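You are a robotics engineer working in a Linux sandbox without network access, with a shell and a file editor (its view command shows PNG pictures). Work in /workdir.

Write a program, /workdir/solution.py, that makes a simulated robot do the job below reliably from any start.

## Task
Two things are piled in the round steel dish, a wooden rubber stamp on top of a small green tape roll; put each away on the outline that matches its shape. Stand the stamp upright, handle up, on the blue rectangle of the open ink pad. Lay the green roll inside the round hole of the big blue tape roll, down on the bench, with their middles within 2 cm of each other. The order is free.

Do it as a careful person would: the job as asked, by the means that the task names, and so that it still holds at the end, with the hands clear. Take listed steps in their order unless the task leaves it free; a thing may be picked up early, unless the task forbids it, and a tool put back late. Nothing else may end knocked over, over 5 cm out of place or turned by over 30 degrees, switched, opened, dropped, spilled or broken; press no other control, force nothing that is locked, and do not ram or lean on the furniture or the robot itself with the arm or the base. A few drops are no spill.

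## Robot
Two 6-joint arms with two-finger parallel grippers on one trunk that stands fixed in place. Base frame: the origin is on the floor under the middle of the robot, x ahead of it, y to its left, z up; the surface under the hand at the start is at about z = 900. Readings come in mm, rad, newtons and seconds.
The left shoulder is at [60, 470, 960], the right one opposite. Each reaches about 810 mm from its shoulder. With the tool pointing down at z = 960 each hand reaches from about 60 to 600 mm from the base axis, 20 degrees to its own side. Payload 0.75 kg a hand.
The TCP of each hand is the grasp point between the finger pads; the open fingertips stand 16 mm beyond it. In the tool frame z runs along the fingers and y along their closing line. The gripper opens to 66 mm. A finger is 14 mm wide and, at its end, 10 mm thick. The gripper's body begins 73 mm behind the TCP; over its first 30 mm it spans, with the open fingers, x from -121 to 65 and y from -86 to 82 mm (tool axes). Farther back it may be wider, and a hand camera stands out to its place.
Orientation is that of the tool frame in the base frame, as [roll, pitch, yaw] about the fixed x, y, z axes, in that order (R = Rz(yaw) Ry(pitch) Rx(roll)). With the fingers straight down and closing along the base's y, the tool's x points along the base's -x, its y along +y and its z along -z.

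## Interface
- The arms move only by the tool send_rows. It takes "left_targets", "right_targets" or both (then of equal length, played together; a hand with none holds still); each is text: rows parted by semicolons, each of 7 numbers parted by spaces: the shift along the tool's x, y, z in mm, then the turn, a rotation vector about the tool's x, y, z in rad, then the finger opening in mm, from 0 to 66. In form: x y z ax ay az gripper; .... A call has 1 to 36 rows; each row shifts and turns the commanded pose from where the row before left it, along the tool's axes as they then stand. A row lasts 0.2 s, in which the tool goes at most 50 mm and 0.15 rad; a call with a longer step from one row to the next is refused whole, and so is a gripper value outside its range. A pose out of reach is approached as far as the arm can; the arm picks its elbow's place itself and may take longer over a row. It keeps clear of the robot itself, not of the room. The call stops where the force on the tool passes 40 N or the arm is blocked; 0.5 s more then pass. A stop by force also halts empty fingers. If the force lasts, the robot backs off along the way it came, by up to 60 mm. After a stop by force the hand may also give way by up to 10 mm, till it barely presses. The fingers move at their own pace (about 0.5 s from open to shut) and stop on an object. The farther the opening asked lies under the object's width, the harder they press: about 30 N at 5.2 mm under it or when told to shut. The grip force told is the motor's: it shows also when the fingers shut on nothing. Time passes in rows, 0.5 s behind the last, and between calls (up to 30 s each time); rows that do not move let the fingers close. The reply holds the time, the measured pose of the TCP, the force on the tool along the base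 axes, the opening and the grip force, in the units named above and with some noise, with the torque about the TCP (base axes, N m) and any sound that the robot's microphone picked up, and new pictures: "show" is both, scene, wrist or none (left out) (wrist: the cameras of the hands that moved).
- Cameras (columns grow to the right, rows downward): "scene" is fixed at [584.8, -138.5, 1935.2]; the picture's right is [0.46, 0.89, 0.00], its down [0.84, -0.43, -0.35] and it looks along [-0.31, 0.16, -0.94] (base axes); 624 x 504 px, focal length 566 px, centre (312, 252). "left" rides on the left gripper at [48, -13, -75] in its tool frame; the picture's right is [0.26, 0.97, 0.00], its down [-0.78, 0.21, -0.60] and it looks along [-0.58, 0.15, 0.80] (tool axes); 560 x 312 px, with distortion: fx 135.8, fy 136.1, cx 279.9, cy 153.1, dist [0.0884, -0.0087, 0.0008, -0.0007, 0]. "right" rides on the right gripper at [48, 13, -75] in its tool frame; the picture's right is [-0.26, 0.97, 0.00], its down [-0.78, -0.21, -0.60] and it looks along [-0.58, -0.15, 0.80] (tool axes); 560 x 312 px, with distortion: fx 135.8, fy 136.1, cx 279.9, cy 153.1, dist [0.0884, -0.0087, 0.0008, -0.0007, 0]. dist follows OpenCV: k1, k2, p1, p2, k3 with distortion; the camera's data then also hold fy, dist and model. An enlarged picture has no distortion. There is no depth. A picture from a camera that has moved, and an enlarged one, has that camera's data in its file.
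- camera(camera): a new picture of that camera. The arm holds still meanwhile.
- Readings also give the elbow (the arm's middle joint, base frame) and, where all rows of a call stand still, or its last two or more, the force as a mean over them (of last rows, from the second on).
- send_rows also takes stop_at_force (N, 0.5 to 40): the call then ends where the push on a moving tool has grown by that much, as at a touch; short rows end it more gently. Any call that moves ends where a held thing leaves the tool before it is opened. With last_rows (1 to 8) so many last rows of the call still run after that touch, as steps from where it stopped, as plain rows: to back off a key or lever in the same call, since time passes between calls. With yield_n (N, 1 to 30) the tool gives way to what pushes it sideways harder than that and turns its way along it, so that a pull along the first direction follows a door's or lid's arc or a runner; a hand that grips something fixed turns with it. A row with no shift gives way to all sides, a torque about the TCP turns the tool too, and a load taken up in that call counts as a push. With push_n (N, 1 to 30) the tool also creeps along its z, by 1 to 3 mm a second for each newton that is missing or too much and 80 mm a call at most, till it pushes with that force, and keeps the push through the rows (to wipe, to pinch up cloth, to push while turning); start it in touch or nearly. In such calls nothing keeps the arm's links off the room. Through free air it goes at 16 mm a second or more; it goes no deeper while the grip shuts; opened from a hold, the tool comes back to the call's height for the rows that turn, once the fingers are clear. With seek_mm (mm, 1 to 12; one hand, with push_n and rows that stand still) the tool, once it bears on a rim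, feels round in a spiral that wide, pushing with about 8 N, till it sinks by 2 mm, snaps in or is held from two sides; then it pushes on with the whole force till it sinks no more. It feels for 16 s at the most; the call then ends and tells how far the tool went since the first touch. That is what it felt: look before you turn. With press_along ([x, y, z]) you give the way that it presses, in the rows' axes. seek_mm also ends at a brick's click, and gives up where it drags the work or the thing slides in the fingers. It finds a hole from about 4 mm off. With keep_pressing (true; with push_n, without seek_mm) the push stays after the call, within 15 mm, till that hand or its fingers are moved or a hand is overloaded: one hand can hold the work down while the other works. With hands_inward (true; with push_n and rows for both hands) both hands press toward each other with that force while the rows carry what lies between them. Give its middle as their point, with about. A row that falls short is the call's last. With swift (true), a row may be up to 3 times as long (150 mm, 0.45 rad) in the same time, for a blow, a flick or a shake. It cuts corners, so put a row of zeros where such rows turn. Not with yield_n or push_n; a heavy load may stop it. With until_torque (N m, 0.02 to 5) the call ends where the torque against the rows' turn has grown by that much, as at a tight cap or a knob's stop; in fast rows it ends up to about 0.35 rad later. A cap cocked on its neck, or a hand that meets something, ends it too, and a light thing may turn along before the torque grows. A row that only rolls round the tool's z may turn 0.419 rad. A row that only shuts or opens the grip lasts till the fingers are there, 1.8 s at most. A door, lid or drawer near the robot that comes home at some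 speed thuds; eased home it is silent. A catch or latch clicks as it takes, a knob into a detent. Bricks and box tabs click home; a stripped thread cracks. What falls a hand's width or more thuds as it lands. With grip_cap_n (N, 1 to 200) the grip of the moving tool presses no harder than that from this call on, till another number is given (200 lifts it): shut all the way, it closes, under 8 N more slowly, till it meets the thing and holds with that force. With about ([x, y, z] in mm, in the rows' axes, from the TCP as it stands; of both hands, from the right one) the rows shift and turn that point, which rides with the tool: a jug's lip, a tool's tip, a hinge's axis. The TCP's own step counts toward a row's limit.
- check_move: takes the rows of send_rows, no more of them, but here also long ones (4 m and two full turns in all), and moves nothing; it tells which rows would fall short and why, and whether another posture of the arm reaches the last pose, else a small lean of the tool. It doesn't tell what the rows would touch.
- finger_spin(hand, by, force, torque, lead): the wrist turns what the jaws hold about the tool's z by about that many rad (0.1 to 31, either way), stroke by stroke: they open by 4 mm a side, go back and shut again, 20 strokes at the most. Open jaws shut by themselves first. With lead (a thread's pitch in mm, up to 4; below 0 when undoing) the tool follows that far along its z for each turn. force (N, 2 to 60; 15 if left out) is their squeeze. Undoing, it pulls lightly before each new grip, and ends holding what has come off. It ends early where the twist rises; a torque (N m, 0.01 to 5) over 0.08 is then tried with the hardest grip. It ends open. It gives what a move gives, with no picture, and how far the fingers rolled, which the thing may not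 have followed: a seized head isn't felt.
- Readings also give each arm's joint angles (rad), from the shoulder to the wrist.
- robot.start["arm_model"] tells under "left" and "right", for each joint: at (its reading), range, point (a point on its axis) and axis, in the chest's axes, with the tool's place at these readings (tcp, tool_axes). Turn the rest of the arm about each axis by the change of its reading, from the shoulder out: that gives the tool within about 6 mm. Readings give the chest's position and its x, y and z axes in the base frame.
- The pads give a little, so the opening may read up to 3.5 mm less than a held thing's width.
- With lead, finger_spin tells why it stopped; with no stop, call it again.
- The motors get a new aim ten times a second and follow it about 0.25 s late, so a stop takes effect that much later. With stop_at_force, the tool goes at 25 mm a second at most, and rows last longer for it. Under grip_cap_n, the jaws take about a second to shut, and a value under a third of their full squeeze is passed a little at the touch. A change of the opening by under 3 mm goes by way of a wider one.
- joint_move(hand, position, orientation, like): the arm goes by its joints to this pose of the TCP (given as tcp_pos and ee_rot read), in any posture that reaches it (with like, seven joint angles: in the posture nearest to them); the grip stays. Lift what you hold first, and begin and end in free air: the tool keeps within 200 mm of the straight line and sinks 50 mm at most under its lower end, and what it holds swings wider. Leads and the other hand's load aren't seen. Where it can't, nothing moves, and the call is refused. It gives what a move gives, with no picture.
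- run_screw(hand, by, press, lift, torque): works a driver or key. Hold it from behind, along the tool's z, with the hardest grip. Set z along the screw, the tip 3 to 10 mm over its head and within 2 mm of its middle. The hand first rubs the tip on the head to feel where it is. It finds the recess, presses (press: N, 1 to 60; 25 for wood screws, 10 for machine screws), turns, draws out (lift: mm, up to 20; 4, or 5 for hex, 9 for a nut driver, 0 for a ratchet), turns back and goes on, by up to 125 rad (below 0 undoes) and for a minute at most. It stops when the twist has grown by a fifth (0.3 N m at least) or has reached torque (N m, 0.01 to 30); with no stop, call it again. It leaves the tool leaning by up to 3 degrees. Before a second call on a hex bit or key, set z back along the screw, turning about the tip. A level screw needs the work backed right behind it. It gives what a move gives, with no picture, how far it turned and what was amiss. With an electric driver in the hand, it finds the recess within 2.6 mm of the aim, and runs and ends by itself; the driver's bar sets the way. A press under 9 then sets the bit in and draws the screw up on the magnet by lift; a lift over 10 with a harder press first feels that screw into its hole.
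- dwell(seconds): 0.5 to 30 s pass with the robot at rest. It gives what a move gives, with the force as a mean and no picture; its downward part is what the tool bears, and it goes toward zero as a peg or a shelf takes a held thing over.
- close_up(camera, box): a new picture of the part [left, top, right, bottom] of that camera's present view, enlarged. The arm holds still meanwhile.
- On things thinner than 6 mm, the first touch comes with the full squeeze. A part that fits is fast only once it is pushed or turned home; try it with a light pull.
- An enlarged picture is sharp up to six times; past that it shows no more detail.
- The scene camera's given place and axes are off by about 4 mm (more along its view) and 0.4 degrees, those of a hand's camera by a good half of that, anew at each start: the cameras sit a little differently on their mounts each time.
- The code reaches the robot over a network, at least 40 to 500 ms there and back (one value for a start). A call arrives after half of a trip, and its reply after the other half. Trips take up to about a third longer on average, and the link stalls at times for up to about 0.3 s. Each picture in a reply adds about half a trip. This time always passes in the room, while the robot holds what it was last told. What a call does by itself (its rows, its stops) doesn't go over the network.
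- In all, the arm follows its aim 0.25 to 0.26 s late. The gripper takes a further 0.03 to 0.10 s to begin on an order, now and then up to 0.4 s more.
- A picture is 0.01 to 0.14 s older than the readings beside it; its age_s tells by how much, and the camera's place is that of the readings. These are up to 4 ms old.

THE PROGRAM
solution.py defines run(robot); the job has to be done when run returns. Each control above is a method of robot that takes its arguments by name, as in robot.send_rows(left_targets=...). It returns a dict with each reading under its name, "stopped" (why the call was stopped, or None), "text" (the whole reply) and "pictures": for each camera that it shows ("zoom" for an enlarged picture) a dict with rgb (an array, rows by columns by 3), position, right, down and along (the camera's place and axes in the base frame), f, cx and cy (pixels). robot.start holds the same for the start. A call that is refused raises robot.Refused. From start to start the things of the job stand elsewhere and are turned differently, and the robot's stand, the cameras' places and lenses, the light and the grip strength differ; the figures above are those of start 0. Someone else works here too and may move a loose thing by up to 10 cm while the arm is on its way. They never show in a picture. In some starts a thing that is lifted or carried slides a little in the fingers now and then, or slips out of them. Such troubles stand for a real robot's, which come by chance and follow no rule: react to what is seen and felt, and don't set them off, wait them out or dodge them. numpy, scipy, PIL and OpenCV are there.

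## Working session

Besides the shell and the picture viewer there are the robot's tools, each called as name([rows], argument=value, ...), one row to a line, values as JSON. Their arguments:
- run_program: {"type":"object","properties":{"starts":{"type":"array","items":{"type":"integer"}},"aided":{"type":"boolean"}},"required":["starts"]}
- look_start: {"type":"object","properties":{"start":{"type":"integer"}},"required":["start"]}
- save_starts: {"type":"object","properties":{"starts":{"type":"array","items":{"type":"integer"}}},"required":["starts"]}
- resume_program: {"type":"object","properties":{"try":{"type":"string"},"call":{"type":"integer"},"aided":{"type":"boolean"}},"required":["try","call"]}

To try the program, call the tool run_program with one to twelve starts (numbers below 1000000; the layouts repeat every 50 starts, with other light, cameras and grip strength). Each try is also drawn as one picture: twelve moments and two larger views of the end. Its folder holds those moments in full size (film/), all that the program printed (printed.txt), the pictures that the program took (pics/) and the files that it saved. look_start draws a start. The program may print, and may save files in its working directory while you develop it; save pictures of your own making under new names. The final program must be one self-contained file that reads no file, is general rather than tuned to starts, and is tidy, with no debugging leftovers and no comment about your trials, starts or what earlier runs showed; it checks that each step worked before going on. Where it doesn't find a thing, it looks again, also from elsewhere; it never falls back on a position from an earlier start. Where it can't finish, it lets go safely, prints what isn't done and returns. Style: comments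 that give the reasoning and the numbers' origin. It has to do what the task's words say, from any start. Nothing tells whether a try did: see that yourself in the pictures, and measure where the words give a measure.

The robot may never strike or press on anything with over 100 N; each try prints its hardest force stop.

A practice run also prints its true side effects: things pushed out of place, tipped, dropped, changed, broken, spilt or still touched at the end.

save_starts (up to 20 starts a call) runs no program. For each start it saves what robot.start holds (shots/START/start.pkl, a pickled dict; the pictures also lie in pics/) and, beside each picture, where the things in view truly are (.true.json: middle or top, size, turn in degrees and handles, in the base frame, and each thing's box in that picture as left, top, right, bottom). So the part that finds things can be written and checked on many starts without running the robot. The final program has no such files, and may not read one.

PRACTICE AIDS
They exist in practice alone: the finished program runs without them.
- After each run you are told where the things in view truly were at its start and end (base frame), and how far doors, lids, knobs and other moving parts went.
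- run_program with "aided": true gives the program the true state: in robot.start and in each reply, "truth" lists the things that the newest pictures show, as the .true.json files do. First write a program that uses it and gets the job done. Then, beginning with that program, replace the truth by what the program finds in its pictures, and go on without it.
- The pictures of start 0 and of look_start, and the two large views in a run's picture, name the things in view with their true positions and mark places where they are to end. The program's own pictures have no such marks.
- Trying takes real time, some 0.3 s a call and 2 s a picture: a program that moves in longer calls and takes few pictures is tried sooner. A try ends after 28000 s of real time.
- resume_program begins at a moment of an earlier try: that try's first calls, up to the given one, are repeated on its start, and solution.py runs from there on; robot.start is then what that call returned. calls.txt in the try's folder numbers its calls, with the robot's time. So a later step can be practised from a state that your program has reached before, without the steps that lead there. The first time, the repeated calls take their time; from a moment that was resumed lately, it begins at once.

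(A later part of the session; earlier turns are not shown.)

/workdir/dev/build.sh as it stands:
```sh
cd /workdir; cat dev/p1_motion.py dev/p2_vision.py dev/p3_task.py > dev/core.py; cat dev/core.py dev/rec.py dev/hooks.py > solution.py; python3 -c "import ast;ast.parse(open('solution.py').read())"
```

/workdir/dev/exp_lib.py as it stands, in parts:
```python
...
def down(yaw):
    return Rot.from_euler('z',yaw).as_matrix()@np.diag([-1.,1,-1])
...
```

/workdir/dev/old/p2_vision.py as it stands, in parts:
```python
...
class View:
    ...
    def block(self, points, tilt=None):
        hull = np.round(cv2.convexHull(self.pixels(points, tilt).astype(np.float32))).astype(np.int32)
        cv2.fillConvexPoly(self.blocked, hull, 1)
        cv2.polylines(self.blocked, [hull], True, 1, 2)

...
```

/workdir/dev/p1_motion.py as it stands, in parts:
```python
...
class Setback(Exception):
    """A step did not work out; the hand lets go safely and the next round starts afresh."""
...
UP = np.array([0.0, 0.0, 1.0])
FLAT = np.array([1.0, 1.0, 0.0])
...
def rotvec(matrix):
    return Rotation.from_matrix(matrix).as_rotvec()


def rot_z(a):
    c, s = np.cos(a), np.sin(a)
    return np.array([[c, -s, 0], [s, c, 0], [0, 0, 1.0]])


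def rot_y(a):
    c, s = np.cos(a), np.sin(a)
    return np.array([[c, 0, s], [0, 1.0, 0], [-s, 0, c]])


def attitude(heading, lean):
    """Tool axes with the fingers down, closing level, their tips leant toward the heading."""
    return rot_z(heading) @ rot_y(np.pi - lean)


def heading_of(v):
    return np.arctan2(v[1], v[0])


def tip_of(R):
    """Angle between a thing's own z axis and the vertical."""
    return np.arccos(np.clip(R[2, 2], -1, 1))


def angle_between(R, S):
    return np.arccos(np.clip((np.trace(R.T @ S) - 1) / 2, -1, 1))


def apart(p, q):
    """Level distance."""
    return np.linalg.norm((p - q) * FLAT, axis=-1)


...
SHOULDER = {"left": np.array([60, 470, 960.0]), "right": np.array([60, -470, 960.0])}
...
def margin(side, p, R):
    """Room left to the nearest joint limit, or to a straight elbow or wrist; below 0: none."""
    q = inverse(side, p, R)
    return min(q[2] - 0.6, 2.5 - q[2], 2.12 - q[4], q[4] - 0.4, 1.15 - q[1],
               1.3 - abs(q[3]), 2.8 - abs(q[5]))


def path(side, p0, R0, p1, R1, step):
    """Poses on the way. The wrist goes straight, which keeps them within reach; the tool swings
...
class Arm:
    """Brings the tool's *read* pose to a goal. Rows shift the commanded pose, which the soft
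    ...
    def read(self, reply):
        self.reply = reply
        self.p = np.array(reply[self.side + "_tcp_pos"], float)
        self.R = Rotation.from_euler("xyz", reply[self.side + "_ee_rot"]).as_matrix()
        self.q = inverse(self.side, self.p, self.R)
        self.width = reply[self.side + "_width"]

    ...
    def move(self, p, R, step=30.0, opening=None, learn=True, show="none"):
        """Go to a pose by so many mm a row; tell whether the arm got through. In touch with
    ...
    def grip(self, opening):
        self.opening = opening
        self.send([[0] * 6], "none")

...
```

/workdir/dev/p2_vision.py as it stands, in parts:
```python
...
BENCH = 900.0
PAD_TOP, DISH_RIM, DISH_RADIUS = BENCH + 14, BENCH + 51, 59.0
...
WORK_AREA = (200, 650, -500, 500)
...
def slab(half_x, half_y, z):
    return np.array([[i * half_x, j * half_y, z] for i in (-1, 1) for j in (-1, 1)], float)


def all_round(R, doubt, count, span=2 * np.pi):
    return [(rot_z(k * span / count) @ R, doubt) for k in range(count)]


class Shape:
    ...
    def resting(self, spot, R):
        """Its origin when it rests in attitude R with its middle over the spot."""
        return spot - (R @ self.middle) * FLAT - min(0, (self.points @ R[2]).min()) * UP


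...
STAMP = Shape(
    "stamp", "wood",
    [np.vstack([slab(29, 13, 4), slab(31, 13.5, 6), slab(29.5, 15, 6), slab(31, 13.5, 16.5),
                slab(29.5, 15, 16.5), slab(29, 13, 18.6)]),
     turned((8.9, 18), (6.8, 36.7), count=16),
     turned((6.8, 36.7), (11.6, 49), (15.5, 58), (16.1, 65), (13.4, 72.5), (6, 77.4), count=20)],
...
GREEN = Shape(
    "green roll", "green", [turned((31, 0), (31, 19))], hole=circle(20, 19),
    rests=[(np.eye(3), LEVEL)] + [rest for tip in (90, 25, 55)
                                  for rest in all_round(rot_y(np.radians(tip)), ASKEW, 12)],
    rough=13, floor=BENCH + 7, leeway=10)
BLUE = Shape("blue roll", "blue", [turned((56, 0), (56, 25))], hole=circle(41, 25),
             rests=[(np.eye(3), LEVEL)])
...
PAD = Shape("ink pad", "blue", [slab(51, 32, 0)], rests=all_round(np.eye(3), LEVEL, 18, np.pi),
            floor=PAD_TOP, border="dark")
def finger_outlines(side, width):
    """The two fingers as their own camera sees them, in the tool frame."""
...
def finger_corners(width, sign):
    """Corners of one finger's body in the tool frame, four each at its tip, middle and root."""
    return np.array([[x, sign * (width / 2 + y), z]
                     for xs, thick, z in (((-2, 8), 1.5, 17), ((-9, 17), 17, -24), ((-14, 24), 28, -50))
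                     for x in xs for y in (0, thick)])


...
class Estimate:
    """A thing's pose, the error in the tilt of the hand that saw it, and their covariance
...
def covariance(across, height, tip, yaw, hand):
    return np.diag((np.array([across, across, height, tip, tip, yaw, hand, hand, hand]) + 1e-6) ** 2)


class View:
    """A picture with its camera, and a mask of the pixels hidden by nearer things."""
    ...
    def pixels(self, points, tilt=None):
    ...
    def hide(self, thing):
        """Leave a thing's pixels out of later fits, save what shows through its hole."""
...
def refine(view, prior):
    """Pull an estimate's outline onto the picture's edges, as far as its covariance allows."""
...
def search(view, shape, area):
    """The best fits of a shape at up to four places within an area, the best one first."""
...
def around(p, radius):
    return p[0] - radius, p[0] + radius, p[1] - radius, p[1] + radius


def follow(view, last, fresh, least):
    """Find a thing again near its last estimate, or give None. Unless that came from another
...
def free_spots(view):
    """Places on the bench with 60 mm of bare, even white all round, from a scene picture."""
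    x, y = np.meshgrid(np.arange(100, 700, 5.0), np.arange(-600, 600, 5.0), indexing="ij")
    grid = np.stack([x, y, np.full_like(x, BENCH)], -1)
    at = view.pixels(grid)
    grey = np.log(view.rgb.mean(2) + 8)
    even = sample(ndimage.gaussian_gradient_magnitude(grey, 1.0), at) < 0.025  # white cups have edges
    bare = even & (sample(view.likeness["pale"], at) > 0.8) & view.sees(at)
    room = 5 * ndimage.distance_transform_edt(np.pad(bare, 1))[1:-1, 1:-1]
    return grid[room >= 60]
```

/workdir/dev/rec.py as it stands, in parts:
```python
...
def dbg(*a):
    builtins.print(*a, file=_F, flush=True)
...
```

View /workdir/dev/m.png

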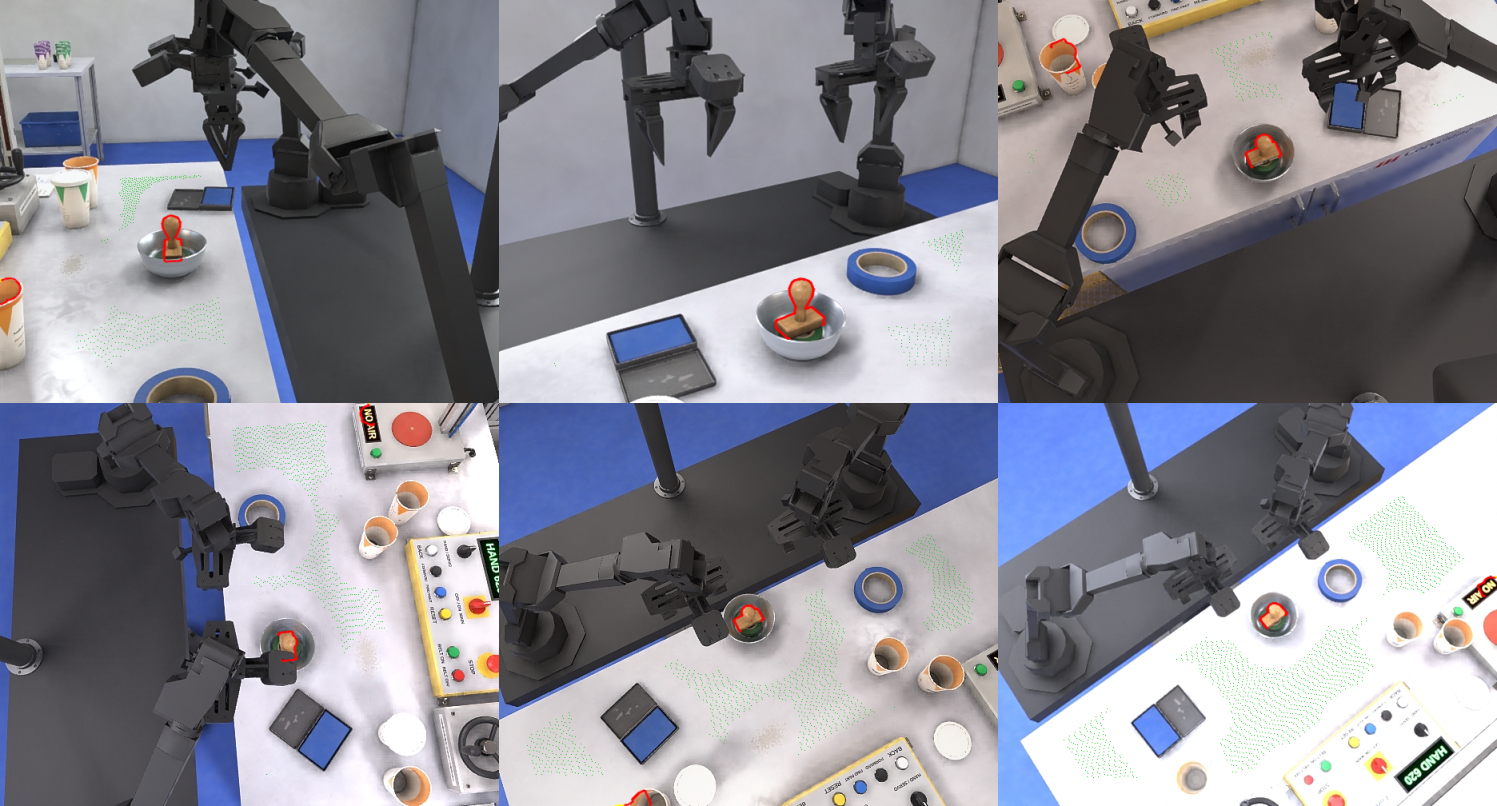

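```bash
cd /workdir; python3 - <<'E'
s=open('dev/p2_vision.py').read()
s=s.replace('''"""Places on the bench with 60 mm of bare, even white all round, from a scene picture."""''','''"""Places on the bench with bare, even white all round them, and how far that reaches."""''')
s=s.replace("at) < 0.025","at) < 0.03")
s=s.replace("    return grid[room >= 60]","    return grid[room >= 45], room[room >= 45]  # a lying stamp reaches 45 mm from its middle")
open('dev/p2_vision.py','w').write(s)
E
cat > dev/p3_task.py <<'E'


# ---------------------------------------------------------------------------------- planning

class Chore:
    """One thing, its place, and how the hand holds it."""

    def __init__(self, shape, home, side, handle, openings, widths, standoffs, hover, lean):
        self.shape, self.home, self.side = shape, home, side
        self.handle = np.array(handle, float)  # where the fingers grip, in the thing's frame
        self.loose, self.tight = openings      # openings before and for the grip
        self.widths = widths                   # what the opening reads with the thing held
        self.standoffs = standoffs             # from how far back the grip is aimed, in turn
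        self.hover = hover                     # from how high the setting down is aimed
        self.lean = lean                       # the tool's lean where reach leaves a choice
        self.tries, self.lifted = 0, False
        self.misses = []                       # sides and attitudes of grips that came to nothing


# The stamp is gripped across its knob (32 mm, less the pads' give). The green roll leaves only
# 7 mm round it in the blue one, too little for a finger, so it is held by spreading the fingers
# in its 34 mm hole. A lean of 0.3 keeps the gripper's motor over cups that stand behind.
def chores():
    return [Chore(STAMP, PAD, "right", (0, 0, 63), (56, 0), (22, 36), (110, 55), 25, 0.1),
            Chore(GREEN, BLUE, "left", (0, 0, 9.5), (0.5, 45), (6, 22), (130, 70, 38), 38, 0.3)]


# A carried thing's underside clears the dish by what the arm errs (10 mm) and a slide (15 mm).
CARRY = DISH_RIM + 25
CLUTTER = BENCH + 115  # the cups at the back of the bench are 108 mm high


def hand_points(width):
    """Points on the fingers' edges and the gripper body's underside, in the tool frame."""
    points = [[x, y, -73] for x in np.linspace(-121, 65, 20) for y in np.linspace(-86, 82, 9)]
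    for sign in (1, -1):
        tip, middle, root = finger_corners(width, sign).reshape(3, 4, 3)
        points += [*np.linspace(tip, middle, 6).reshape(-1, 3), *np.linspace(middle, root, 4).reshape(-1, 3)]
    return np.array(points)


def clears(points, dish):
    """Whether points of the hand stay off the bench and the dish's wall."""
    wall = np.abs(apart(points, dish) - DISH_RADIUS + 2) < 6
    return (points[:, 2] > np.where(wall, DISH_RIM + 2, BENCH - 6)).all()


def grip_point(chore, thing, along):
    """Where the TCP belongs when the fingers come along this direction."""
    handle, cosine = thing.p + thing.R @ chore.handle, abs(along @ thing.R[:, 2])
    if chore.shape is GREEN:
        # The fingertips (16 mm past the TCP) go to 5.5 mm short of the far face, and the
        # fingers cross the roll's axis 2.5 mm before its middle.
        return handle - 2.5 * np.sign(along @ thing.R[:, 2]) * thing.R[:, 2] - (16 - 6.5 / cosine) * along
    # The knob sits 7 mm behind the TCP, so that it can slide some way before it is lost, unless
    # it lies so low that the fingertips, 14 mm wide, would come within 3 mm of the ground.
    ground = thing.p[2] + min(0, (STAMP.points @ thing.R[2]).min())
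    room = handle[2] - ground - 3 - 7 * np.linalg.norm(along * FLAT)
    return handle + min(7, room / -along[2] - 16) * along


def as_held(chore, thing, p, R):
    """A thing's pose in the frame of a tool at p, R. Of a roll's two faces, the one toward the
    hand counts as its top."""
    if chore.shape is GREEN and R[:, 2] @ thing.R[:, 2] > 0:
        return R.T @ (thing.p + thing.R @ [0, 0, 19] - p), R.T @ thing.R @ rot_y(np.pi)
    return R.T @ (thing.p - p), R.T @ thing.R


class Goal:
    """A spot to set a thing down on, the attitudes allowed there with a cost for each, and the
    thing that marks the spot, if there is one."""

    def __init__(self, spot, attitudes, mark=None):
        self.spot, self.attitudes, self.mark = spot, attitudes, mark


ANY_YAW = all_round(np.eye(3), 0, 24)


def goal_on(mark):
    if mark.shape is BLUE:
        return Goal(mark.p, ANY_YAW, mark)
    # Turned by 0.15 rad, the stamp still has 9 mm to spare on every side of the blue.
    yaw = heading_of(mark.R[:, 0])
    return Goal(mark.p, [(rot_z(yaw + half + off), 4 * abs(off))
                         for half in (0, np.pi) for off in (0, -0.15, 0.15)], mark)


def goal_lying(spot, thing):
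    """Lay the stamp with its block pointing across the right arm's reach or away from it; from
    there that arm can stand it up."""
    axis = thing.R[:, 2]
    level = rot_y(np.pi / 2 - tip_of(thing.R)) @ rot_z(-heading_of(axis)) @ thing.R
    inward = heading_of(SHOULDER["right"] - spot)
    return Goal(spot, [(rot_z(inward + off) @ level, abs(off)) for off in (0, -0.3, 0.3, -0.6, 0.6)])


def carry_height(chore, p, R, held):
    """The TCP's height for carrying, however the thing is turned about its handle meanwhile."""
    handle = p + R @ (held[0] + held[1] @ chore.handle)
    hang = chore.handle[2] if chore.shape is STAMP else 31 * np.sin(tip_of(R @ held[1])) + 9.5
    return CARRY + hang + p[2] - handle[2]


def stance(side, chore, held, goal, start, dish, least):
    """The best tool pose that sets a held thing down on a goal, coming from the pose start:
    its cost, p and R. The cost is infinite if none keeps the margin least to the joints' limits."""
    best, body = (np.inf, None, None), hand_points(chore.loose)
    for thing_R, cost in goal.attitudes:
        R = thing_R @ held[1].T
        cost += 0.3 * angle_between(start[1], R)
        if cost >= best[0]:
            continue
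        p = chore.shape.resting(goal.spot, thing_R) - R @ held[0]
        over = np.array([p[0], p[1], carry_height(chore, p, R, held)])
        room = min(margin(side, q, R) for q in (p, over))
        if room < least:
            continue
        points = p + body @ R.T
        # Tall things stand at the back of the bench, so low parts of the hand should not reach
        # farther back than 75 mm past the spot.
        overhang = points[points[:, 2] < CLUTTER, 0].max() - goal.spot[0] - 75
        cost += max(0, overhang) / 40 + 3 * max(0, 0.15 - room)
        if cost < best[0] and clears(points, dish) and all(
                margin(side, *pose) > least - 0.1 for pose in path(side, *start, over, R, 100)):
            best = cost, p, R
    return best


def grips(side, chore, thing, dish):
    """All tool poses in which an arm can grip a thing and lift it, with a cost for each."""
    found, body, axis = [], hand_points(chore.loose), thing.R[:, 2]
    radial = heading_of(thing.p - SHOULDER[side])
    upright = tip_of(thing.R) < 0.3
    for aside in np.radians(np.arange(-40, 41, 10) if upright else np.arange(-180, 180, 10)):
        for lean in np.radians(np.arange(5, 51, 2.5) if upright else np.arange(-40, 61, 5)):
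            R = attitude(radial + aside, lean)
            # The fingers close across the thing's axis. They come at the knob from anywhere but
            # the block's side, and at the hole from within 42 degrees of its axis.
            facing = -R[:, 2] @ axis
            if abs(R[:, 1] @ axis) > 0.3 or (facing < -0.2 if chore.shape is STAMP else abs(facing) < 0.74):
                continue
            p = grip_point(chore, thing, R[:, 2])
            held = as_held(chore, thing, p, R)
            lifted = np.array([p[0], p[1], carry_height(chore, p, R, held)])
            room = min(margin(side, q, R) for q in (p, lifted, p - chore.standoffs[0] * R[:, 2]))
            if room > 0.05 and clears(p + body @ R.T, dish):
                cost = (4 * abs(lean - chore.lean * upright) + 0.5 * abs(aside) + 3 * abs(R[:, 1] @ axis)
                        + 3 * max(0, 0.15 - room)
                        + sum(s == side and angle_between(R, S) < 0.2 for s, S in chore.misses))
                found.append((cost, lifted, R, held))
    return sorted(found, key=lambda grip: grip[0])


def best_grip(side, chore, thing, goals, dish):
    """The grip that serves best for the first of the goals it can reach: R and goal, or None."""
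    options = grips(side, chore, thing, dish)
    for goal in goals:
        best, least = None, np.inf
        for cost, lifted, R, held in options:
            if cost >= least:
                break
            cost += stance(side, chore, held, goal, (lifted, R), dish, 0.06)[0]
            if cost < least:
                best, least = (R, goal), cost
        if best:
            return best
    return None


def is_home(view, chore, mark):
    """Whether a close view shows the thing properly at its place."""
    view.hide(mark) if mark.shape is BLUE else None
    cov = covariance(8, 2, np.radians(5), np.radians(10), 0)
    thing = max((refine(view, Estimate(chore.shape, mark.p + mark.R @ [x, 0, 0], mark.R, cov, mark.tilt))
                 for x in (0, -10, 10)), key=lambda fit: fit.score)
    p, R = mark.R.T @ (thing.p - mark.p), mark.R.T @ thing.R
    if thing.score < 0.55 or tip_of(R) > np.radians(8):
        return False
    if chore.shape is GREEN:
        # The hole leaves 7 mm of play. A roll caught on its edge would be tipped by 24 degrees.
        return np.hypot(*p[:2]) < 12
    return (np.abs(p + slab(31, 15, 0) @ R.T)[:, :2] < (48, 29)).all()  # on the 96 x 58 mm of ink


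# ------------------------------------------------------------------------------------ acting

class Job:
    TRIES = 8  # for each thing; standing a fallen stamp up and placing it can take three

    def __init__(self, robot):
        self.robot = robot
        self.arms = {side: Arm(robot, side) for side in SHOULDER}
        for arm in self.arms.values():
            self.calibrate(arm, robot.start["pictures"][arm.side])
        self.scene = self.bench = View(robot.start["pictures"]["scene"])
        self.dish = None
        self.seen = {}     # where each shape was last seen
        self.mirages = []  # shapes and places that a close look did not bear out

    # Looking

    def calibrate(self, arm, picture):
        """The fingers' places in the picture tell how the camera sits on its mount, which
        differs by about 2 mm and a quarter of a degree."""
        cov = covariance(2.3, 2.3, np.radians(0.25), np.radians(0.25), 0)
        fingers = refine(View(picture), Estimate(finger_outlines(arm.side, arm.width), arm.p, arm.R, cov))
        if fingers.score > 0.5:
            arm.mount = arm.R.T @ (arm.p - fingers.p)

    def hand_view(self, arm):
        """The picture that came with the arm's last move."""
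        picture = arm.reply["pictures"][arm.side]
        if arm.mount is None and arm.width > 60:
            self.calibrate(arm, picture)
        return View(picture, arm)

    def zoom(self, p):
        """An enlarged scene picture that spans 200 mm in height round a point."""
        half = self.scene.size / self.scene.size[1] * 100 * self.scene.focal / np.linalg.norm(p - self.scene.origin)
        centre = np.clip(self.scene.pixels(p), half, self.scene.size - half)
        box = [int(v) for v in (*(centre - half), *(centre + half))]
        return View(self.robot.close_up(camera="scene", box=box)["pictures"]["zoom"])

    def belief(self, fit):
        return fit.score - 0.15 * sum(shape is fit.shape and apart(p, fit.p) < 40 for shape, p in self.mirages)

    def scene_search(self, shape):
        """Find likely places in the whole scene and check them enlarged. Give the best fit and
        its view, or None."""
        self.scene = View(self.robot.camera(camera="scene")["pictures"]["scene"])
        checked = []
        for rough in search(self.scene, shape, WORK_AREA):
            if rough.score < 0.3 or any(self.belief(fit) > max(0.7, rough.score) for fit, _ in checked):
                break
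            middle = rough.p + rough.R @ shape.middle
            view = self.zoom(middle)
            checked += [(fit, view) for fit in search(view, shape, around(middle, 25))[:1]]
        return max(checked, key=lambda pair: self.belief(pair[0]), default=None)

    def locate(self, shape, side):
        """Find a thing; if the scene camera cannot, the hands look down from several places,
        which also takes the arms out of its way. Give the fit and the view."""
        best = self.scene_search(shape)
        other = "left" if side == "right" else "right"
        for hand, x, y in ((side, 260, 280), (side, 290, 60), (side, 400, 330), (other, 260, 280), (other, 290, 60)):
            if best and self.belief(best[0]) > 0.6:
                break
            arm = self.arms[hand]
            self.park(but=arm)
            p = np.array([x, y * np.sign(SHOULDER[hand][1]), 1120])
            self.go(arm, p, attitude(heading_of(p - SHOULDER[hand]), 0.05), step=40, show="wrist")
            view = self.hand_view(arm)
            found = [best, self.scene_search(shape), *((fit, view) for fit in search(view, shape, WORK_AREA))]
            best = max(filter(None, found), key=lambda pair: self.belief(pair[0]), default=None)
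        if not best or best[0].score < 0.5:
            raise Setback(f"the {shape.name} is nowhere to be seen")
        self.seen[shape] = best[0].p
        return best

    def see_held(self, arm, view, chore, held):
        """Measure how the thing sits in the fingers. It is centred between them, but may have
        slid along them, and may have swung round the line that joins them."""
        pivot, spread = held[0] + held[1] @ chore.handle, np.array([4, 1.5, 5, *np.radians([4, 10, 6])])
        best = None
        for swing in np.radians([0, -20, 20, -40, 40, -60, 60, -80, 80]):
            R = arm.R @ rot_y(swing) @ held[1]
            lever = R @ chore.handle
            mix = np.block([[arm.R, np.cross(lever, arm.R.T).T], [np.zeros((3, 3)), arm.R]])
            cov = covariance(0, 0, 0, 0, 0)
            cov[:6, :6] = mix @ np.diag(spread**2) @ mix.T
            fit = refine(view, Estimate(chore.shape, arm.p + arm.R @ pivot - lever, R, cov))
            if best is None or fit.score > best.score + 0.1:
                best = fit
            if best.score > 0.7:
                break
        view.hide(best)
        return as_held(chore, best, arm.p, arm.R) if best.score > 0.45 else held

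    # Moving

    def go(self, arm, p, R, **options):
        if margin(arm.side, p, R) < -0.08:
            raise Setback("a pose is out of reach")
        if not arm.move(p, R, **options):
            raise Setback(f"the {arm.side} arm was held up")

    def creep(self, arm, p, R, way, start, end):
        """Go from p + start * way to p + end * way in 4 mm steps until something is in the way,
        and tell how far the tool got. Friction drowns the force readings, so a touch is told by
        the tool trailing 5 mm, which is about 11 N."""
        lag = 2.0
        for depth in np.linspace(start, end, int(np.ceil((end - start) / 4)) + 1):
            self.go(arm, p + depth * way, R, step=12, learn=False)
            behind = depth - (arm.p - p) @ way
            lag = min(lag, max(behind, -1.0))
            if behind - lag > 5:
                break
        return (arm.p - p) @ way

    def holds(self, arm, chore):
        return arm.opening == chore.tight and chore.widths[0] < arm.width < chore.widths[1]

    def check_hold(self, arm, chore):
        if not self.holds(arm, chore):
            raise Setback(f"the {chore.shape.name} is not in the fingers")

    def withdraw(self, arm):
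        """Back out along the fingers, and open wide only above everything on the bench."""
        if arm.p[2] < CLUTTER + 15:
            arm.move(arm.p - 40 * arm.R[:, 2], arm.R, step=10)
            arm.move(arm.p + max(10, CLUTTER + 30 - arm.p[2]) * UP, arm.R)

    def park(self, but=None):
        """Hands high and off to their sides, out of the other's and the scene camera's way."""
        for arm in self.arms.values():
            p = np.array([250, 450 * np.sign(SHOULDER[arm.side][1]), 1150])
            if arm is not but and np.linalg.norm(arm.p - p) > 30:
                self.withdraw(arm)
                for _ in range(2):
                    if arm.move(p, attitude(0, 0), step=40, opening=66):
                        break

    # Handling

    def spots(self, chore, thing):
        """A few free places on the bench: roomy, handy for the thing's own arm, near the thing."""
        spots, room = free_spots(self.bench)
        cost = (np.abs(apart(spots, SHOULDER[chore.side]) - 430) / 100 + apart(spots, thing) / 200
                + np.maximum(0, 80 - room) / 15 + np.maximum(0, spots[:, 0] - 420) / 50)
        chosen = []
        for spot in spots[np.argsort(cost)]:
            if len(chosen) < 8 and all(apart(spot, other) > 50 for other in chosen):
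                chosen.append(spot)
        return chosen

    def plan(self, chore, thing, mark):
        """Choose the arm, its attitude and the goal. What cannot go straight to its place is
        first set down upright on the free bench, by either arm; a fallen stamp that points the
        wrong way even for that is first laid down pointing the right way."""
        sides = sorted(self.arms, key=lambda side: side != chore.side)
        spots = self.spots(chore, thing.p)
        choices = [(side, [Goal(spot, ANY_YAW) for spot in spots]) for side in sides]
        if chore.shape is GREEN or tip_of(thing.R) < 0.5:
            choices.insert(0, (chore.side, [goal_on(mark)]))
        else:
            choices += [(side, [goal_lying(spot, thing) for spot in spots]) for side in sides]
        for side, goals in choices:
            found = best_grip(side, chore, thing, goals, self.dish)
            if found:
                return self.arms[side], *found
        raise Setback(f"the {chore.shape.name} cannot be reached")

    def aim(self, chore, thing, mark):
        """Close in on a thing by looks from nearer and nearer. Give the arm, its attitude, the
        goal and the thing's estimate; or None if the thing turns out to be at its place."""
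        stage, arm = 0, None
        for _ in range(10):
            if stage == 0:
                self.dish = self.dish if chore.lifted else thing.p
                planned, (arm, R, goal), along = thing, self.plan(chore, thing, mark), None
                self.park(but=arm)
            along = R[:, 2] if stage == 0 else thing.tilt @ R[:, 2]
            p = grip_point(chore, thing, along)
            back = p - chore.standoffs[min(stage, len(chore.standoffs) - 1)] * along
            if stage == 0 and back[2] < CLUTTER and apart(back, arm.p) > 60:
                self.go(arm, back + (CLUTTER + 30 - back[2]) * UP, R, opening=66)
            self.go(arm, back, R, opening=66, show="wrist")
            view = self.hand_view(arm)
            last, thing = thing, follow(view, thing, stage == 0, 0.5)
            if thing is None:
                self.mirages.append((chore.shape, last.p))
                raise Setback(f"the {chore.shape.name} is not where it was seen")
            arm.tilt, self.seen[chore.shape] = thing.tilt, thing.p
            if stage == 0 and apart(thing.p, mark.p) < 50:
                near = follow(view, mark, True, 0.5)
                if near and is_home(view, chore, near):
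                    return None
            jump = np.linalg.norm(grip_point(chore, thing, thing.tilt @ R[:, 2]) - p)
            if jump > 25 or abs(planned.R[:, 2] @ thing.R[:, 2]) < 0.95:
                stage = 0  # it is not as planned for
            elif stage >= len(chore.standoffs) - 1 and jump < 5:
                return arm, R, goal, thing
            else:
                stage += 1
        raise Setback(f"the {chore.shape.name} does not keep its place")

    def pick(self, arm, R, chore, thing):
        """Grip and lift; give the thing's pose in the tool frame."""
        along = thing.tilt @ R[:, 2]
        p = grip_point(chore, thing, along)
        arm.grip(chore.loose)
        self.go(arm, p - 22 * along, R, step=12)
        # Fingers that land on the roll instead of in its hole stop 13 mm short.
        if self.creep(arm, p, R, along, -12, 0) < -8:
            raise Setback(f"the fingers did not get down to the {chore.shape.name}")
        held = as_held(chore, thing, arm.p, thing.tilt @ arm.R)
        arm.grip(chore.tight)
        self.check_hold(arm, chore)
        chore.lifted = True
        self.go(arm, arm.p * FLAT + carry_height(chore, arm.p, R, held) * UP, R, step=12, show="wrist")
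        self.check_hold(arm, chore)
        return self.see_held(arm, self.hand_view(arm), chore, held)

    def place(self, arm, chore, held, goal):
        """Carry a thing to a goal, line it up by looks from high and from low, and set it down."""
        start, high, arm.tilt = (arm.p, arm.R), True, np.eye(3)
        for look in range(10):
            cost, p, R = stance(arm.side, chore, held, goal, (arm.p, arm.tilt @ arm.R), self.dish, -0.04)
            if p is None:
                raise Setback(f"the {chore.shape.name} cannot be set down as it sits in the fingers")
            rise, R = carry_height(chore, p, R, held) - p[2], arm.tilt.T @ R
            if not high and apart(p, arm.p) < 4 and angle_between(R, arm.R) < 0.07 and low:
                reached = self.creep(arm, p, R, -UP, min(-12, 8 - chore.hover), 12 if goal.mark else 24)
                self.check_hold(arm, chore)
                if reached > (-11 if goal.mark else -20):
                    return self.release(arm, chore)
                self.go(arm, arm.p + 20 * UP, R, step=12)  # it met something too early
            # From high up the hand stands back a little, or its leaning camera would miss the mark.
            over = p + rise * (UP - 0.8 * R[:, 2] * FLAT * bool(goal.mark)) if high else p + chore.hover * UP
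            self.go(arm, over, R, step=20, show="wrist")
            self.check_hold(arm, chore)
            view = self.hand_view(arm)
            held, low, high = self.see_held(arm, view, chore, held), not high, False
            if goal.mark:
                mark = follow(view, goal.mark, not low, 0.6)
                if mark is None or apart(mark.p, goal.spot) > 25:
                    self.go(arm, p + rise * UP, R, step=20)
                    high = True
                if mark is None:
                    self.go(arm, *start, step=20)  # out of the scene camera's way
                    mark = (self.scene_search(chore.home) or [None])[0]
                    if mark is None or mark.score < 0.5:
                        raise Setback(f"the {chore.home.name} is not where it was seen")
                goal, arm.tilt = goal_on(mark), mark.tilt
        raise Setback(f"the {chore.shape.name} could not be lined up with its place")

    def release(self, arm, chore):
        arm.move(arm.p, arm.R, learn=False)  # ease off, or the hand would jump on letting go
        arm.grip(chore.loose)
        self.withdraw(arm)

    def set_aside(self, arm, chore, held):
        """Free the hand of a thing that cannot go where it was meant to."""
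        for spot in self.spots(chore, arm.p) + [self.seen[chore.shape] * FLAT + chore.shape.floor * UP]:
            try:
                if self.holds(arm, chore):
                    arm.move(arm.p * FLAT + carry_height(chore, arm.p, arm.R, held) * UP, arm.R, step=12)
                    self.place(arm, chore, held, Goal(spot, ANY_YAW))
            except Setback:
                continue
        if self.holds(arm, chore):  # as a last resort, straight down until it touches
            for _ in range(3):
                before = arm.p[2]
                arm.move(arm.p - 10 * UP, arm.R, step=5, learn=False)
            self.release(arm, chore)

    def advance(self, chore):
        """Check a thing, and move it once if it is not at its place. Tell whether it was."""
        mark, view = self.locate(chore.home, chore.side)
        if view.tilt is None and is_home(view, chore, mark):
            return True
        if chore.tries == self.TRIES:
            return False
        self.bench = self.scene
        chore.tries += 1
        aimed = self.aim(chore, self.locate(chore.shape, chore.side)[0], mark)
        if aimed is None:
            return True
        arm, R, goal, thing = aimed
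        held = as_held(chore, thing, grip_point(chore, thing, R[:, 2]), R)
        try:
            held = self.pick(arm, R, chore, thing)
            self.place(arm, chore, held, goal)
        except Setback:
            chore.misses.append((arm.side, R))
            self.set_aside(arm, chore, held)
            raise
        return False


def run(robot):
    job, todo = Job(robot), chores()
    while True:
        undone = []
        for chore in todo:
            job.park()
            tries = chore.tries
            try:
                done = job.advance(chore)
            except Setback as setback:
                print(f"Setback: {setback}.")
                done, chore.tries = False, min(max(chore.tries, tries + 1), Job.TRIES)
            if not done:
                undone.append(chore)
                if tries < Job.TRIES:
                    break
        else:
            break
    job.park()
    for chore in undone:
        print(f"Not done: the {chore.shape.name} is not at its place in the {chore.home.name}.")
    if not undone:
        print("Done: the stamp stands on the ink pad and the green roll lies in the blue roll.")
E
cat > dev/hooks.py <<'E'

def _d(e): return 'None' if e is None else '%s p %s yaw %.0f tip %.1f ax %.0f E %s s %.2f' % (e.shape.name, e.p, np.degrees(heading_of(e.R[:,0])), np.degrees(tip_of(e.R)), np.degrees(heading_of(e.R[:,2])), np.degrees(rotvec(e.tilt)), e.score)
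def _att(r): return 'lean %.0f toward %.0f nose %.0f' % (np.degrees(np.arccos(-r[2, 2])), np.degrees(heading_of(r[:,2])), np.degrees(heading_of(-r[:, 0])))
def _wrap(cls, n, fmt):
    f = globals()[n] if cls is None else getattr(cls, n)
    def g(*a, **k):
        try: r = f(*a, **k)
        except Setback as e:
            dbg('   !!', n, e); raise
        t = fmt(r, a)
        if t is not None: dbg('   >', n, t)
        return r
    if cls is None: globals()[n] = g
    else: setattr(cls, n, g)
_wrap(Job, 'locate', lambda r, a: _d(r[0]))
_wrap(None, 'search', lambda r, a: ('wrist ' if a[0].tilt is not None else 'scene ' if a[2] is WORK_AREA else 'zoom ') + a[1].name + ' ' + ' '.join('%s:%.2f/%.0f' % (np.int32(e.p), e.score, np.degrees(tip_of(e.R))) for e in r))
_wrap(None, 'follow', lambda r, a: _d(r))
_wrap(None, 'is_home', lambda r, a: '%s %s' % (a[1].shape.name, r))
_wrap(Job, 'see_held', lambda r, a: 'handle %s axis %s' % (r[0] + r[1] @ a[3].handle, np.degrees(r[1][:, 2])))
_wrap(Job, 'creep', lambda r, a: '%.1f' % r)
_wrap(Job, 'calibrate', lambda r, a: '%s' % (a[1].mount,))
_wrap(Job, 'plan', lambda r, a: '%s %s -> %s %s' % (r[0].side, _att(r[1]), r[2].spot, r[2].mark.shape.name if r[2].mark else 'upright' if r[2].attitudes is ANY_YAW else 'lying'))
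_wrap(Job, 'place', lambda r, a: None)
_wrap(Job, 'advance', lambda r, a: '%s %s' % (a[1].shape.name, r))
E
sh dev/build.sh
```

```text
(no output)
```

run_program(starts=[7,16,21], aided=true)

```text
start 7: the program ran to its end; ended at 124 s after 71 calls; force stops 0; side effects: none; picture: runs/010_start7/film.png
truly, at the start (base frame, mm): rubber stamp middle [307.0, -50.0, 965.0], turned -90.0 degrees; ink pad top [287.0, -330.0, 914.0], turned -118.0 degrees; insulating tape middle [307.0, -50.0, 916.0], turned -90.0 degrees; white front bench middle [590.0, 135.0, 885.0], turned -90.0 degrees; steel sample dish middle [307.0, -50.0, 925.0], turned -90.0 degrees; ink pad middle [319.0, -347.0, 908.0], turned -118.0 degrees; cup lid middle [560.0, -305.0, 1004.0], turned -85.0 degrees; plastic cup middle [560.0, -305.0, 953.0], turned -85.0 degrees; plastic cup middle [555.0, -400.0, 953.0], turned -65.0 degrees; kitchen scale tare button middle [544.0, 675.0, 919.0], slid to -0.0 (shut 0.0, open 2.0); masking tape middle [322.0, 143.0, 912.0], turned -90.0 degrees; green test key middle [630.0, 350.0, 947.0], slid to -0.0 (shut 0.0, open 3.0); plastic cup middle [532.0, 170.0, 953.0], turned -105.0 degrees; tester ram middle [730.0, 410.0, 1164.0], slid to 0.0 (shut 0.0, open 58.0); top drawer middle [385.0, 637.0, 766.0], slid to 0.0 (shut 0.0, open 360.0); cracked cup middle [617.0, 250.0, 953.0], turned -85.0 degrees
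truly, at the end (base frame, mm): rubber stamp middle [289.0, -329.0, 953.0], turned -119.0 degrees; ink pad top [287.0, -330.0, 914.0], turned -118.0 degrees; insulating tape middle [325.0, 140.0, 909.0], turned -45.0 degrees; white front bench middle [590.0, 135.0, 885.0], turned -90.0 degrees; ink pad middle [319.0, -347.0, 908.0], turned -118.0 degrees; plastic cup middle [555.0, -400.0, 953.0], turned -65.0 degrees; cup lid middle [560.0, -305.0, 1004.0], turned -85.0 degrees; masking tape middle [322.0, 143.0, 912.0], turned -90.0 degrees; plastic cup middle [560.0, -305.0, 953.0], turned -85.0 degrees; kitchen scale tare button middle [544.0, 675.0, 919.0], slid to -0.0 (shut 0.0, open 2.0); green test key middle [630.0, 350.0, 947.0], slid to -0.0 (shut 0.0, open 3.0); plastic cup middle [532.0, 170.0, 953.0], turned -105.0 degrees
truly, parts that move: kitchen scale tare button slides from 0 (shut) to 2 (open) mm: -0 at the start, -0 to -0 on the way, -0 at the end; green test key slides from 0 (shut) to 3 (open) mm: -0 at the start, -0 to -0 on the way, -0 at the end; tester ram slides from 0 (shut) to 58 (open) mm: 0 at the start, 0 to 0 on the way, 0 at the end; top drawer slides from 0 (shut) to 360 (open) mm: 0 at the start, 0 to 0 on the way, 0 at the end; yellow reset key slides from 0 (shut) to 3 (open) mm: -0 at the start, -0 to -0 on the way, -0 at the end; blue find part key slides from 0 (shut) to 3 (open) mm: -0 at the start, -0 to -0 on the way, -0 at the end; black forward key slides from 0 (shut) to 3 (open) mm: -0 at the start, -0 to -0 on the way, -0 at the end; white back key slides from 0 (shut) to 3 (open) mm: -0 at the start, -0 to -0 on the way, -0 at the end
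Done: the stamp stands on the ink pad and the green roll lies in the blue roll.

start 16: the program ran to its end; ended at 344 s after 198 calls; force stops 0; side effects: none; picture: runs/010_start16/film.png
truly, at the start (base frame, mm): rubber stamp middle [360.0, -46.0, 965.0], turned -90.0 degrees; ink pad top [260.0, -343.0, 914.0], turned -99.0 degrees; insulating tape middle [360.0, -46.0, 916.0], turned -90.0 degrees; white front bench middle [590.0, 185.0, 885.0], turned -90.0 degrees; steel sample dish middle [360.0, -46.0, 925.0], turned -90.0 degrees; ink pad middle [296.0, -349.0, 908.0], turned -99.0 degrees; masking tape middle [349.0, 306.0, 912.0], turned -90.0 degrees; cup lid middle [560.0, -255.0, 1004.0], turned -85.0 degrees; plastic cup middle [560.0, -255.0, 953.0], turned -85.0 degrees; plastic cup middle [585.0, 174.0, 953.0], turned -105.0 degrees; plastic cup middle [555.0, -350.0, 953.0], turned -65.0 degrees
truly, at the end (base frame, mm): rubber stamp middle [360.0, -46.0, 965.0], turned -90.0 degrees; ink pad top [260.0, -343.0, 914.0], turned -99.0 degrees; insulating tape middle [360.0, -46.0, 916.0], turned -90.0 degrees; white front bench middle [590.0, 185.0, 885.0], turned -90.0 degrees; ink pad middle [296.0, -349.0, 908.0], turned -99.0 degrees; masking tape middle [349.0, 306.0, 912.0], turned -90.0 degrees; plastic cup middle [555.0, -350.0, 953.0], turned -65.0 degrees; cup lid middle [560.0, -255.0, 1004.0], turned -85.0 degrees; plastic cup middle [560.0, -255.0, 953.0], turned -85.0 degrees; green test key middle [630.0, 400.0, 947.0], slid to -0.0 (shut 0.0, open 3.0)
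truly, parts that move: green test key slides from 0 (shut) to 3 (open) mm: -0 at the start, -0 to -0 on the way, -0 at the end; white back key slides from 0 (shut) to 3 (open) mm: -0 at the start, -0 to -0 on the way, -0 at the end; black forward key slides from 0 (shut) to 3 (open) mm: -0 at the start, -0 to -0 on the way, -0 at the end; yellow reset key slides from 0 (shut) to 3 (open) mm: -0 at the start, -0 to -0 on the way, -0 at the end; tester ram slides from 0 (shut) to 58 (open) mm: 0 at the start, 0 to 0 on the way, 0 at the end; blue air valve turns from 0 (shut) to 90 (open) degrees: 0 at the start, 0 to 0 on the way, 0 at the end
Setback: the stamp cannot be reached.
Setback: the stamp cannot be reached.
Setback: the stamp cannot be reached.
Setback: the stamp cannot be reached.
Setback: the stamp cannot be reached.
Setback: the stamp cannot be reached.
Setback: the stamp cannot be reached.
Setback: the stamp cannot be reached.
Setback: the green roll is nowhere to be seen.
Setback: the green roll is nowhere to be seen.
Setback: the green roll is nowhere to be seen.
Setback: the green roll is nowhere to be seen.
Setback: the green roll is nowhere to be seen.
Setback: the green roll is nowhere to be seen.
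Setback: the green roll is nowhere to be seen.
Setback: the green roll is nowhere to be seen.
Not done: the stamp is not at its place in the ink pad.
Not done: the green roll is not at its place in the blue roll.

start 21: the program ran to its end; ended at 165 s after 107 calls; force stops 0; side effects: none; picture: runs/010_start21/film.png
truly, at the start (base frame, mm): rubber stamp middle [410.0, -51.0, 965.0], turned -90.0 degrees; ink pad top [468.0, -253.0, 914.0], turned 48.0 degrees; insulating tape middle [410.0, -51.0, 916.0], turned -90.0 degrees; white front bench middle [640.0, 185.0, 885.0], turned -90.0 degrees; steel sample dish middle [410.0, -51.0, 925.0], turned -90.0 degrees; masking tape middle [388.0, 270.0, 912.0], turned -90.0 degrees; ink pad middle [441.0, -229.0, 908.0], turned 48.0 degrees; cup lid middle [610.0, -255.0, 1004.0], turned -85.0 degrees; plastic cup middle [610.0, -255.0, 953.0], turned -85.0 degrees; plastic cup middle [635.0, 169.0, 953.0], turned -105.0 degrees
truly, at the end (base frame, mm): rubber stamp middle [469.0, -253.0, 953.0], turned -132.0 degrees; insulating tape middle [394.0, 269.0, 909.0], turned -42.0 degrees; white front bench middle [640.0, 185.0, 885.0], turned -90.0 degrees; masking tape middle [388.0, 270.0, 912.0], turned -90.0 degrees; ink pad middle [441.0, -229.0, 908.0], turned 48.0 degrees; plastic cup middle [605.0, -350.0, 953.0], turned -65.0 degrees; cup lid middle [610.0, -255.0, 1004.0], turned -85.0 degrees
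truly, parts that move: green belt on key slides from 0 (shut) to 3 (open) mm: -0 at the start, -0 to -0 on the way, -0 at the end; yellow reset key slides from 0 (shut) to 3 (open) mm: -0 at the start, -0 to -0 on the way, -0 at the end; red belt off key slides from 0 (shut) to 3 (open) mm: -0 at the start, -0 to -0 on the way, -0 at the end; blue find part key slides from 0 (shut) to 3 (open) mm: -0 at the start, -0 to -0 on the way, -0 at the end; black forward key slides from 0 (shut) to 3 (open) mm: -0 at the start, -0 to -0 on the way, -0 at the end; feed handwheel turns from 0 (shut) to 360 (open) degrees: -0 at the start, -0 to -0 on the way, -0 at the end; red emergency stop button slides from 0 (shut) to 6 (open) mm: 0 at the start, 0 to 0 on the way, 0 at the end; white back key slides from 0 (shut) to 3 (open) mm: -0 at the start, -0 to -0 on the way, -0 at the end
Setback: the green roll cannot be set down as it sits in the fingers.
Done: the stamp stands on the ink pad and the green roll lies in the blue roll.
```

```bash
cd /workdir; cat > dev/v <<'E'
#!/bin/sh
# v RUN [from-line] [count]: the log without the move rows
grep -vE "^#[0-9]+ (camera|close_up)|calibrate" /workdir/runs/$1/dev.txt | grep -vE "^#.* rows 1 .*[0-9] $" | sed -E 's/ F \[[^]]*\]//; s/\.0\b//g; s/  +/ /g' | cut -c1-190 | tail -n +${2:-1} | head -${3:-80}
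E
chmod +x dev/v; dev/v 010_start16 1 22; echo; dev/v 010_start21 1 200 | grep -n "" | sed -n '38,110p'
```

```text
#1 l t 3 rows 10 p [246.8, 450.2, 1149.9] w 66.1 0.1 
 TRUE rubber stamp [360, -46, 965] -90 0
 TRUE ink pad [260, -343, 914] -99 None
 TRUE insulating tape [360, -46, 916] -90 0
 TRUE steel sample dish [360, -46, 925] -90 0
 TRUE masking tape [349, 306, 912] -90 0
 TRUE ink pad [296, -349, 908] -99 0
#2 r t 5.3 rows 9 p [246.4, -450, 1152.4] w 66.1 0.1 
 > search scene ink pad [ 267 -360 913]:0.79/0 [270 287 914]:0.20/0 [187 285 914]:0.00/0 [352 265 914]:0.00/0
 > search zoom ink pad [ 267 -367 911]:0.84/0
 > locate ink pad p [ 267.1 -367.2 911.3] yaw 81 tip 0.3 ax -93 E [-0. 0. 0.] s 0.84
 > is_home stamp False
 > search scene stamp [655 30 936]:0.79/74 [368 -81 913]:0.73/0 [638 124 937]:0.51/76 [370 -97 946]:0.37/98
 > search zoom stamp [654 31 938]:0.79/75 [677 -5 943]:0.59/106 [615 101 951]:0.59/110 [639 123 938]:0.49/77
 > locate stamp p [654.6 31.4 938. ] yaw 126 tip 74.6 ax 138 E [-0. -0. 0.] s 0.79
 !! plan the stamp cannot be reached
 !! advance the stamp cannot be reached
 > search scene ink pad [ 267 -360 913]:0.78/0 [269 287 914]:0.20/0 [187 284 914]:0.00/0 [352 265 914]:0.00/0
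 > search zoom ink pad [ 267 -366 911]:0.83/0
 > locate ink pad p [ 267.1 -366.5 911.6] yaw 81 tip 0.3 ax -95 E [-0. 0. 0.] s 0.83
 > is_home stamp False
 > search scene stamp [656 29 936]:0.78/74 [368 -81 913]:0.73/0 [639 124 937]:0.50/76 [370 -98 947]:0.38/99

38: TRUE rubber stamp [471, -255, 972] -132 2
39: > see_held handle [ 0.7 -0.9 -3.1] axis [-10.4 4.1 -56.2]
40: > follow ink pad p [ 472.1 -248.5 909.2] yaw 55 tip 0.1 ax -166 E [1.6 2.9 0.6] s 0.90
41: TRUE rubber stamp [469, -254, 969] -132 1
42: TRUE rubber stamp [469, -254, 965] -132 1
43: TRUE rubber stamp [469, -255, 962] -132 1
44: TRUE rubber stamp [469, -254, 959] -132 2
45: TRUE rubber stamp [469, -254, 955] -132 2
46: TRUE rubber stamp [468, -254, 953] -132 1
47: TRUE rubber stamp [469, -254, 953] -132 1
48: > creep -1.1
49: TRUE rubber stamp [470, -253, 953] -132 1
50: TRUE rubber stamp [469, -253, 953] -132 0
51:#30 r t 49.6 rows 4 p [464.3, -250.2, 1010.5] w 55.8 0 
52:#31 r t 50.7 rows 2 p [463.6, -249.8, 1046.5] w 55.8 0 
53: > advance stamp False
54:#32 r t 53.1 rows 8 p [249.2, -449.4, 1154] w 66 0.1 
55: > search scene ink pad [ 466 -251 914]:0.87/0 [ 247 -312 913]:0.39/0 [246 41 913]:0.33/0 [ 247 -205 914]:0.33/0
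56: > search zoom ink pad [ 468 -249 913]:0.79/0 [ 465 -223 913]:0.39/0
57: > locate ink pad p [ 468. -249.1 913.7] yaw 48 tip 0.1 ax -15 E [-0. -0. 0.] s 0.79
58: > is_home stamp True
59: > advance stamp True
60: > search scene blue roll [387 275 901]:0.98/1 [ 455 -235 900]:0.15/0 [ 223 -336 899]:0.12/0
61: > search zoom blue roll [387 274 902]:0.99/1
62: > locate blue roll p [387. 274.8 902.9] yaw 1 tip 0.8 ax -97 E [-0. 0. -0.] s 0.99
63: > is_home green roll False
64: > search scene green roll [410 -45 907]:0.84/0 [687 391 932]:0.14/53 [454 -70 907]:0.13/0 [366 -23 906]:0.12/0
65: > search zoom green roll [408 -48 916]:0.96/0
66: > locate green roll p [408.8 -48.8 917. ] yaw -0 tip 0.4 ax -116 E [-0. 0. 0.] s 0.96
67: > plan left lean 25 toward -56 nose -56 -> [387. 274.8 902.9] blue roll
68:#39 l t 63.7 rows 16 p [373.4, -3.3, 1047.3] w 66.2 0 
69: > search wrist green roll [413 -45 903]:0.73/0
70: > search wrist green roll [413 -45 903]:0.73/0 [389 -16 940]:0.23/91
71: > follow green roll p [413.1 -45.3 903.3] yaw -3 tip 0.1 ax 166 E [0.1 0.9 0.2] s 0.73
72:#40 l t 66 rows 3 p [394.3, -18.1, 981.7] w 66.2 0.1 
73: > search wrist green roll [413 -44 898]:0.63/0 [413 -45 899]:0.63/0
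74: > search wrist green roll [413 -45 899]:0.63/0 [413 -45 899]:0.63/0
75: > follow green roll p [413.8 -43.4 900.2] yaw -8 tip 0.2 ax -133 E [0.5 1.5 1.3] s 0.60
76: > search wrist green roll [414 -47 900]:0.63/0 [443 -7 905]:0.10/0 [370 -69 906]:0.06/0
77: > search wrist green roll [414 -47 899]:0.63/0 [403 -40 904]:0.34/0 [413 -44 903]:0.20/23 [375 -78 933]:0.05/54
78: > follow green roll p [413.6 -46.5 901.3] yaw -8 tip 0.2 ax 179 E [-0.5 1.4 0.9] s 0.59
79:#43 l t 72.5 rows 2 p [407.5, -37, 941.2] w 0.1 21.5 
80: TRUE insulating tape [410, -50, 916] -90 0
81: TRUE insulating tape [410, -51, 916] -90 0
82: > creep 0.2
83: TRUE insulating tape [412, -50, 917] -93 0
84: TRUE steel sample dish [413, -49, 925] -90 0
85:#49 l t 84.7 rows 7 p [412.3, -44.6, 994.5] w 15 0.1 
86: TRUE insulating tape [411, -50, 990] -94 1
87: > see_held handle [-0.4 0.9 11.2] axis [-25.3 -1.7 -51.4]
88:#50 l t 89.3 rows 18 p [364.4, 299.7, 999.4] w 15.4 0 
89: TRUE insulating tape [368, 295, 997] -84 4
90: > see_held handle [-0.3 1.2 10.8] axis [-24.2 -1.4 -51.9]
91: > search wrist blue roll [387 272 893]:0.76/0
92: > follow blue roll p [387.6 272.8 893.6] yaw 1 tip 0.1 ax -21 E [-1.1 -1.4 -0.2] s 0.76
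93: !! place the green roll cannot be set down as it sits in the fingers
94: TRUE insulating tape [368, 296, 990] -84 4
95:#52 l t 93 rows 9 p [354.4, 136.5, 996.6] w 15.5 0 
96: TRUE insulating tape [354, 131, 991] -70 3
97: > see_held handle [-0.8 1.6 11.3] axis [-23.8 -1.3 -52.1]
98:#53 l t 94.3 rows 2 p [355.2, 136.4, 957.1] w 15.5 0.1 
99: TRUE insulating tape [355, 132, 951] -69 1
100: > see_held handle [-0.3 1.2 11.5] axis [-23.6 -0.7 -52.2]
101: TRUE insulating tape [356, 132, 943] -68 1
102: TRUE insulating tape [356, 132, 939] -68 0
103: TRUE insulating tape [356, 132, 937] -68 0
104: TRUE insulating tape [356, 131, 931] -68 0
105: TRUE insulating tape [356, 132, 928] -68 0
106: TRUE insulating tape [356, 132, 924] -68 0
107: TRUE insulating tape [356, 132, 922] -68 1
108: TRUE insulating tape [356, 132, 917] -68 1
109: TRUE insulating tape [355, 132, 913] -68 1
110: TRUE insulating tape [356, 131, 910] -68 1
```

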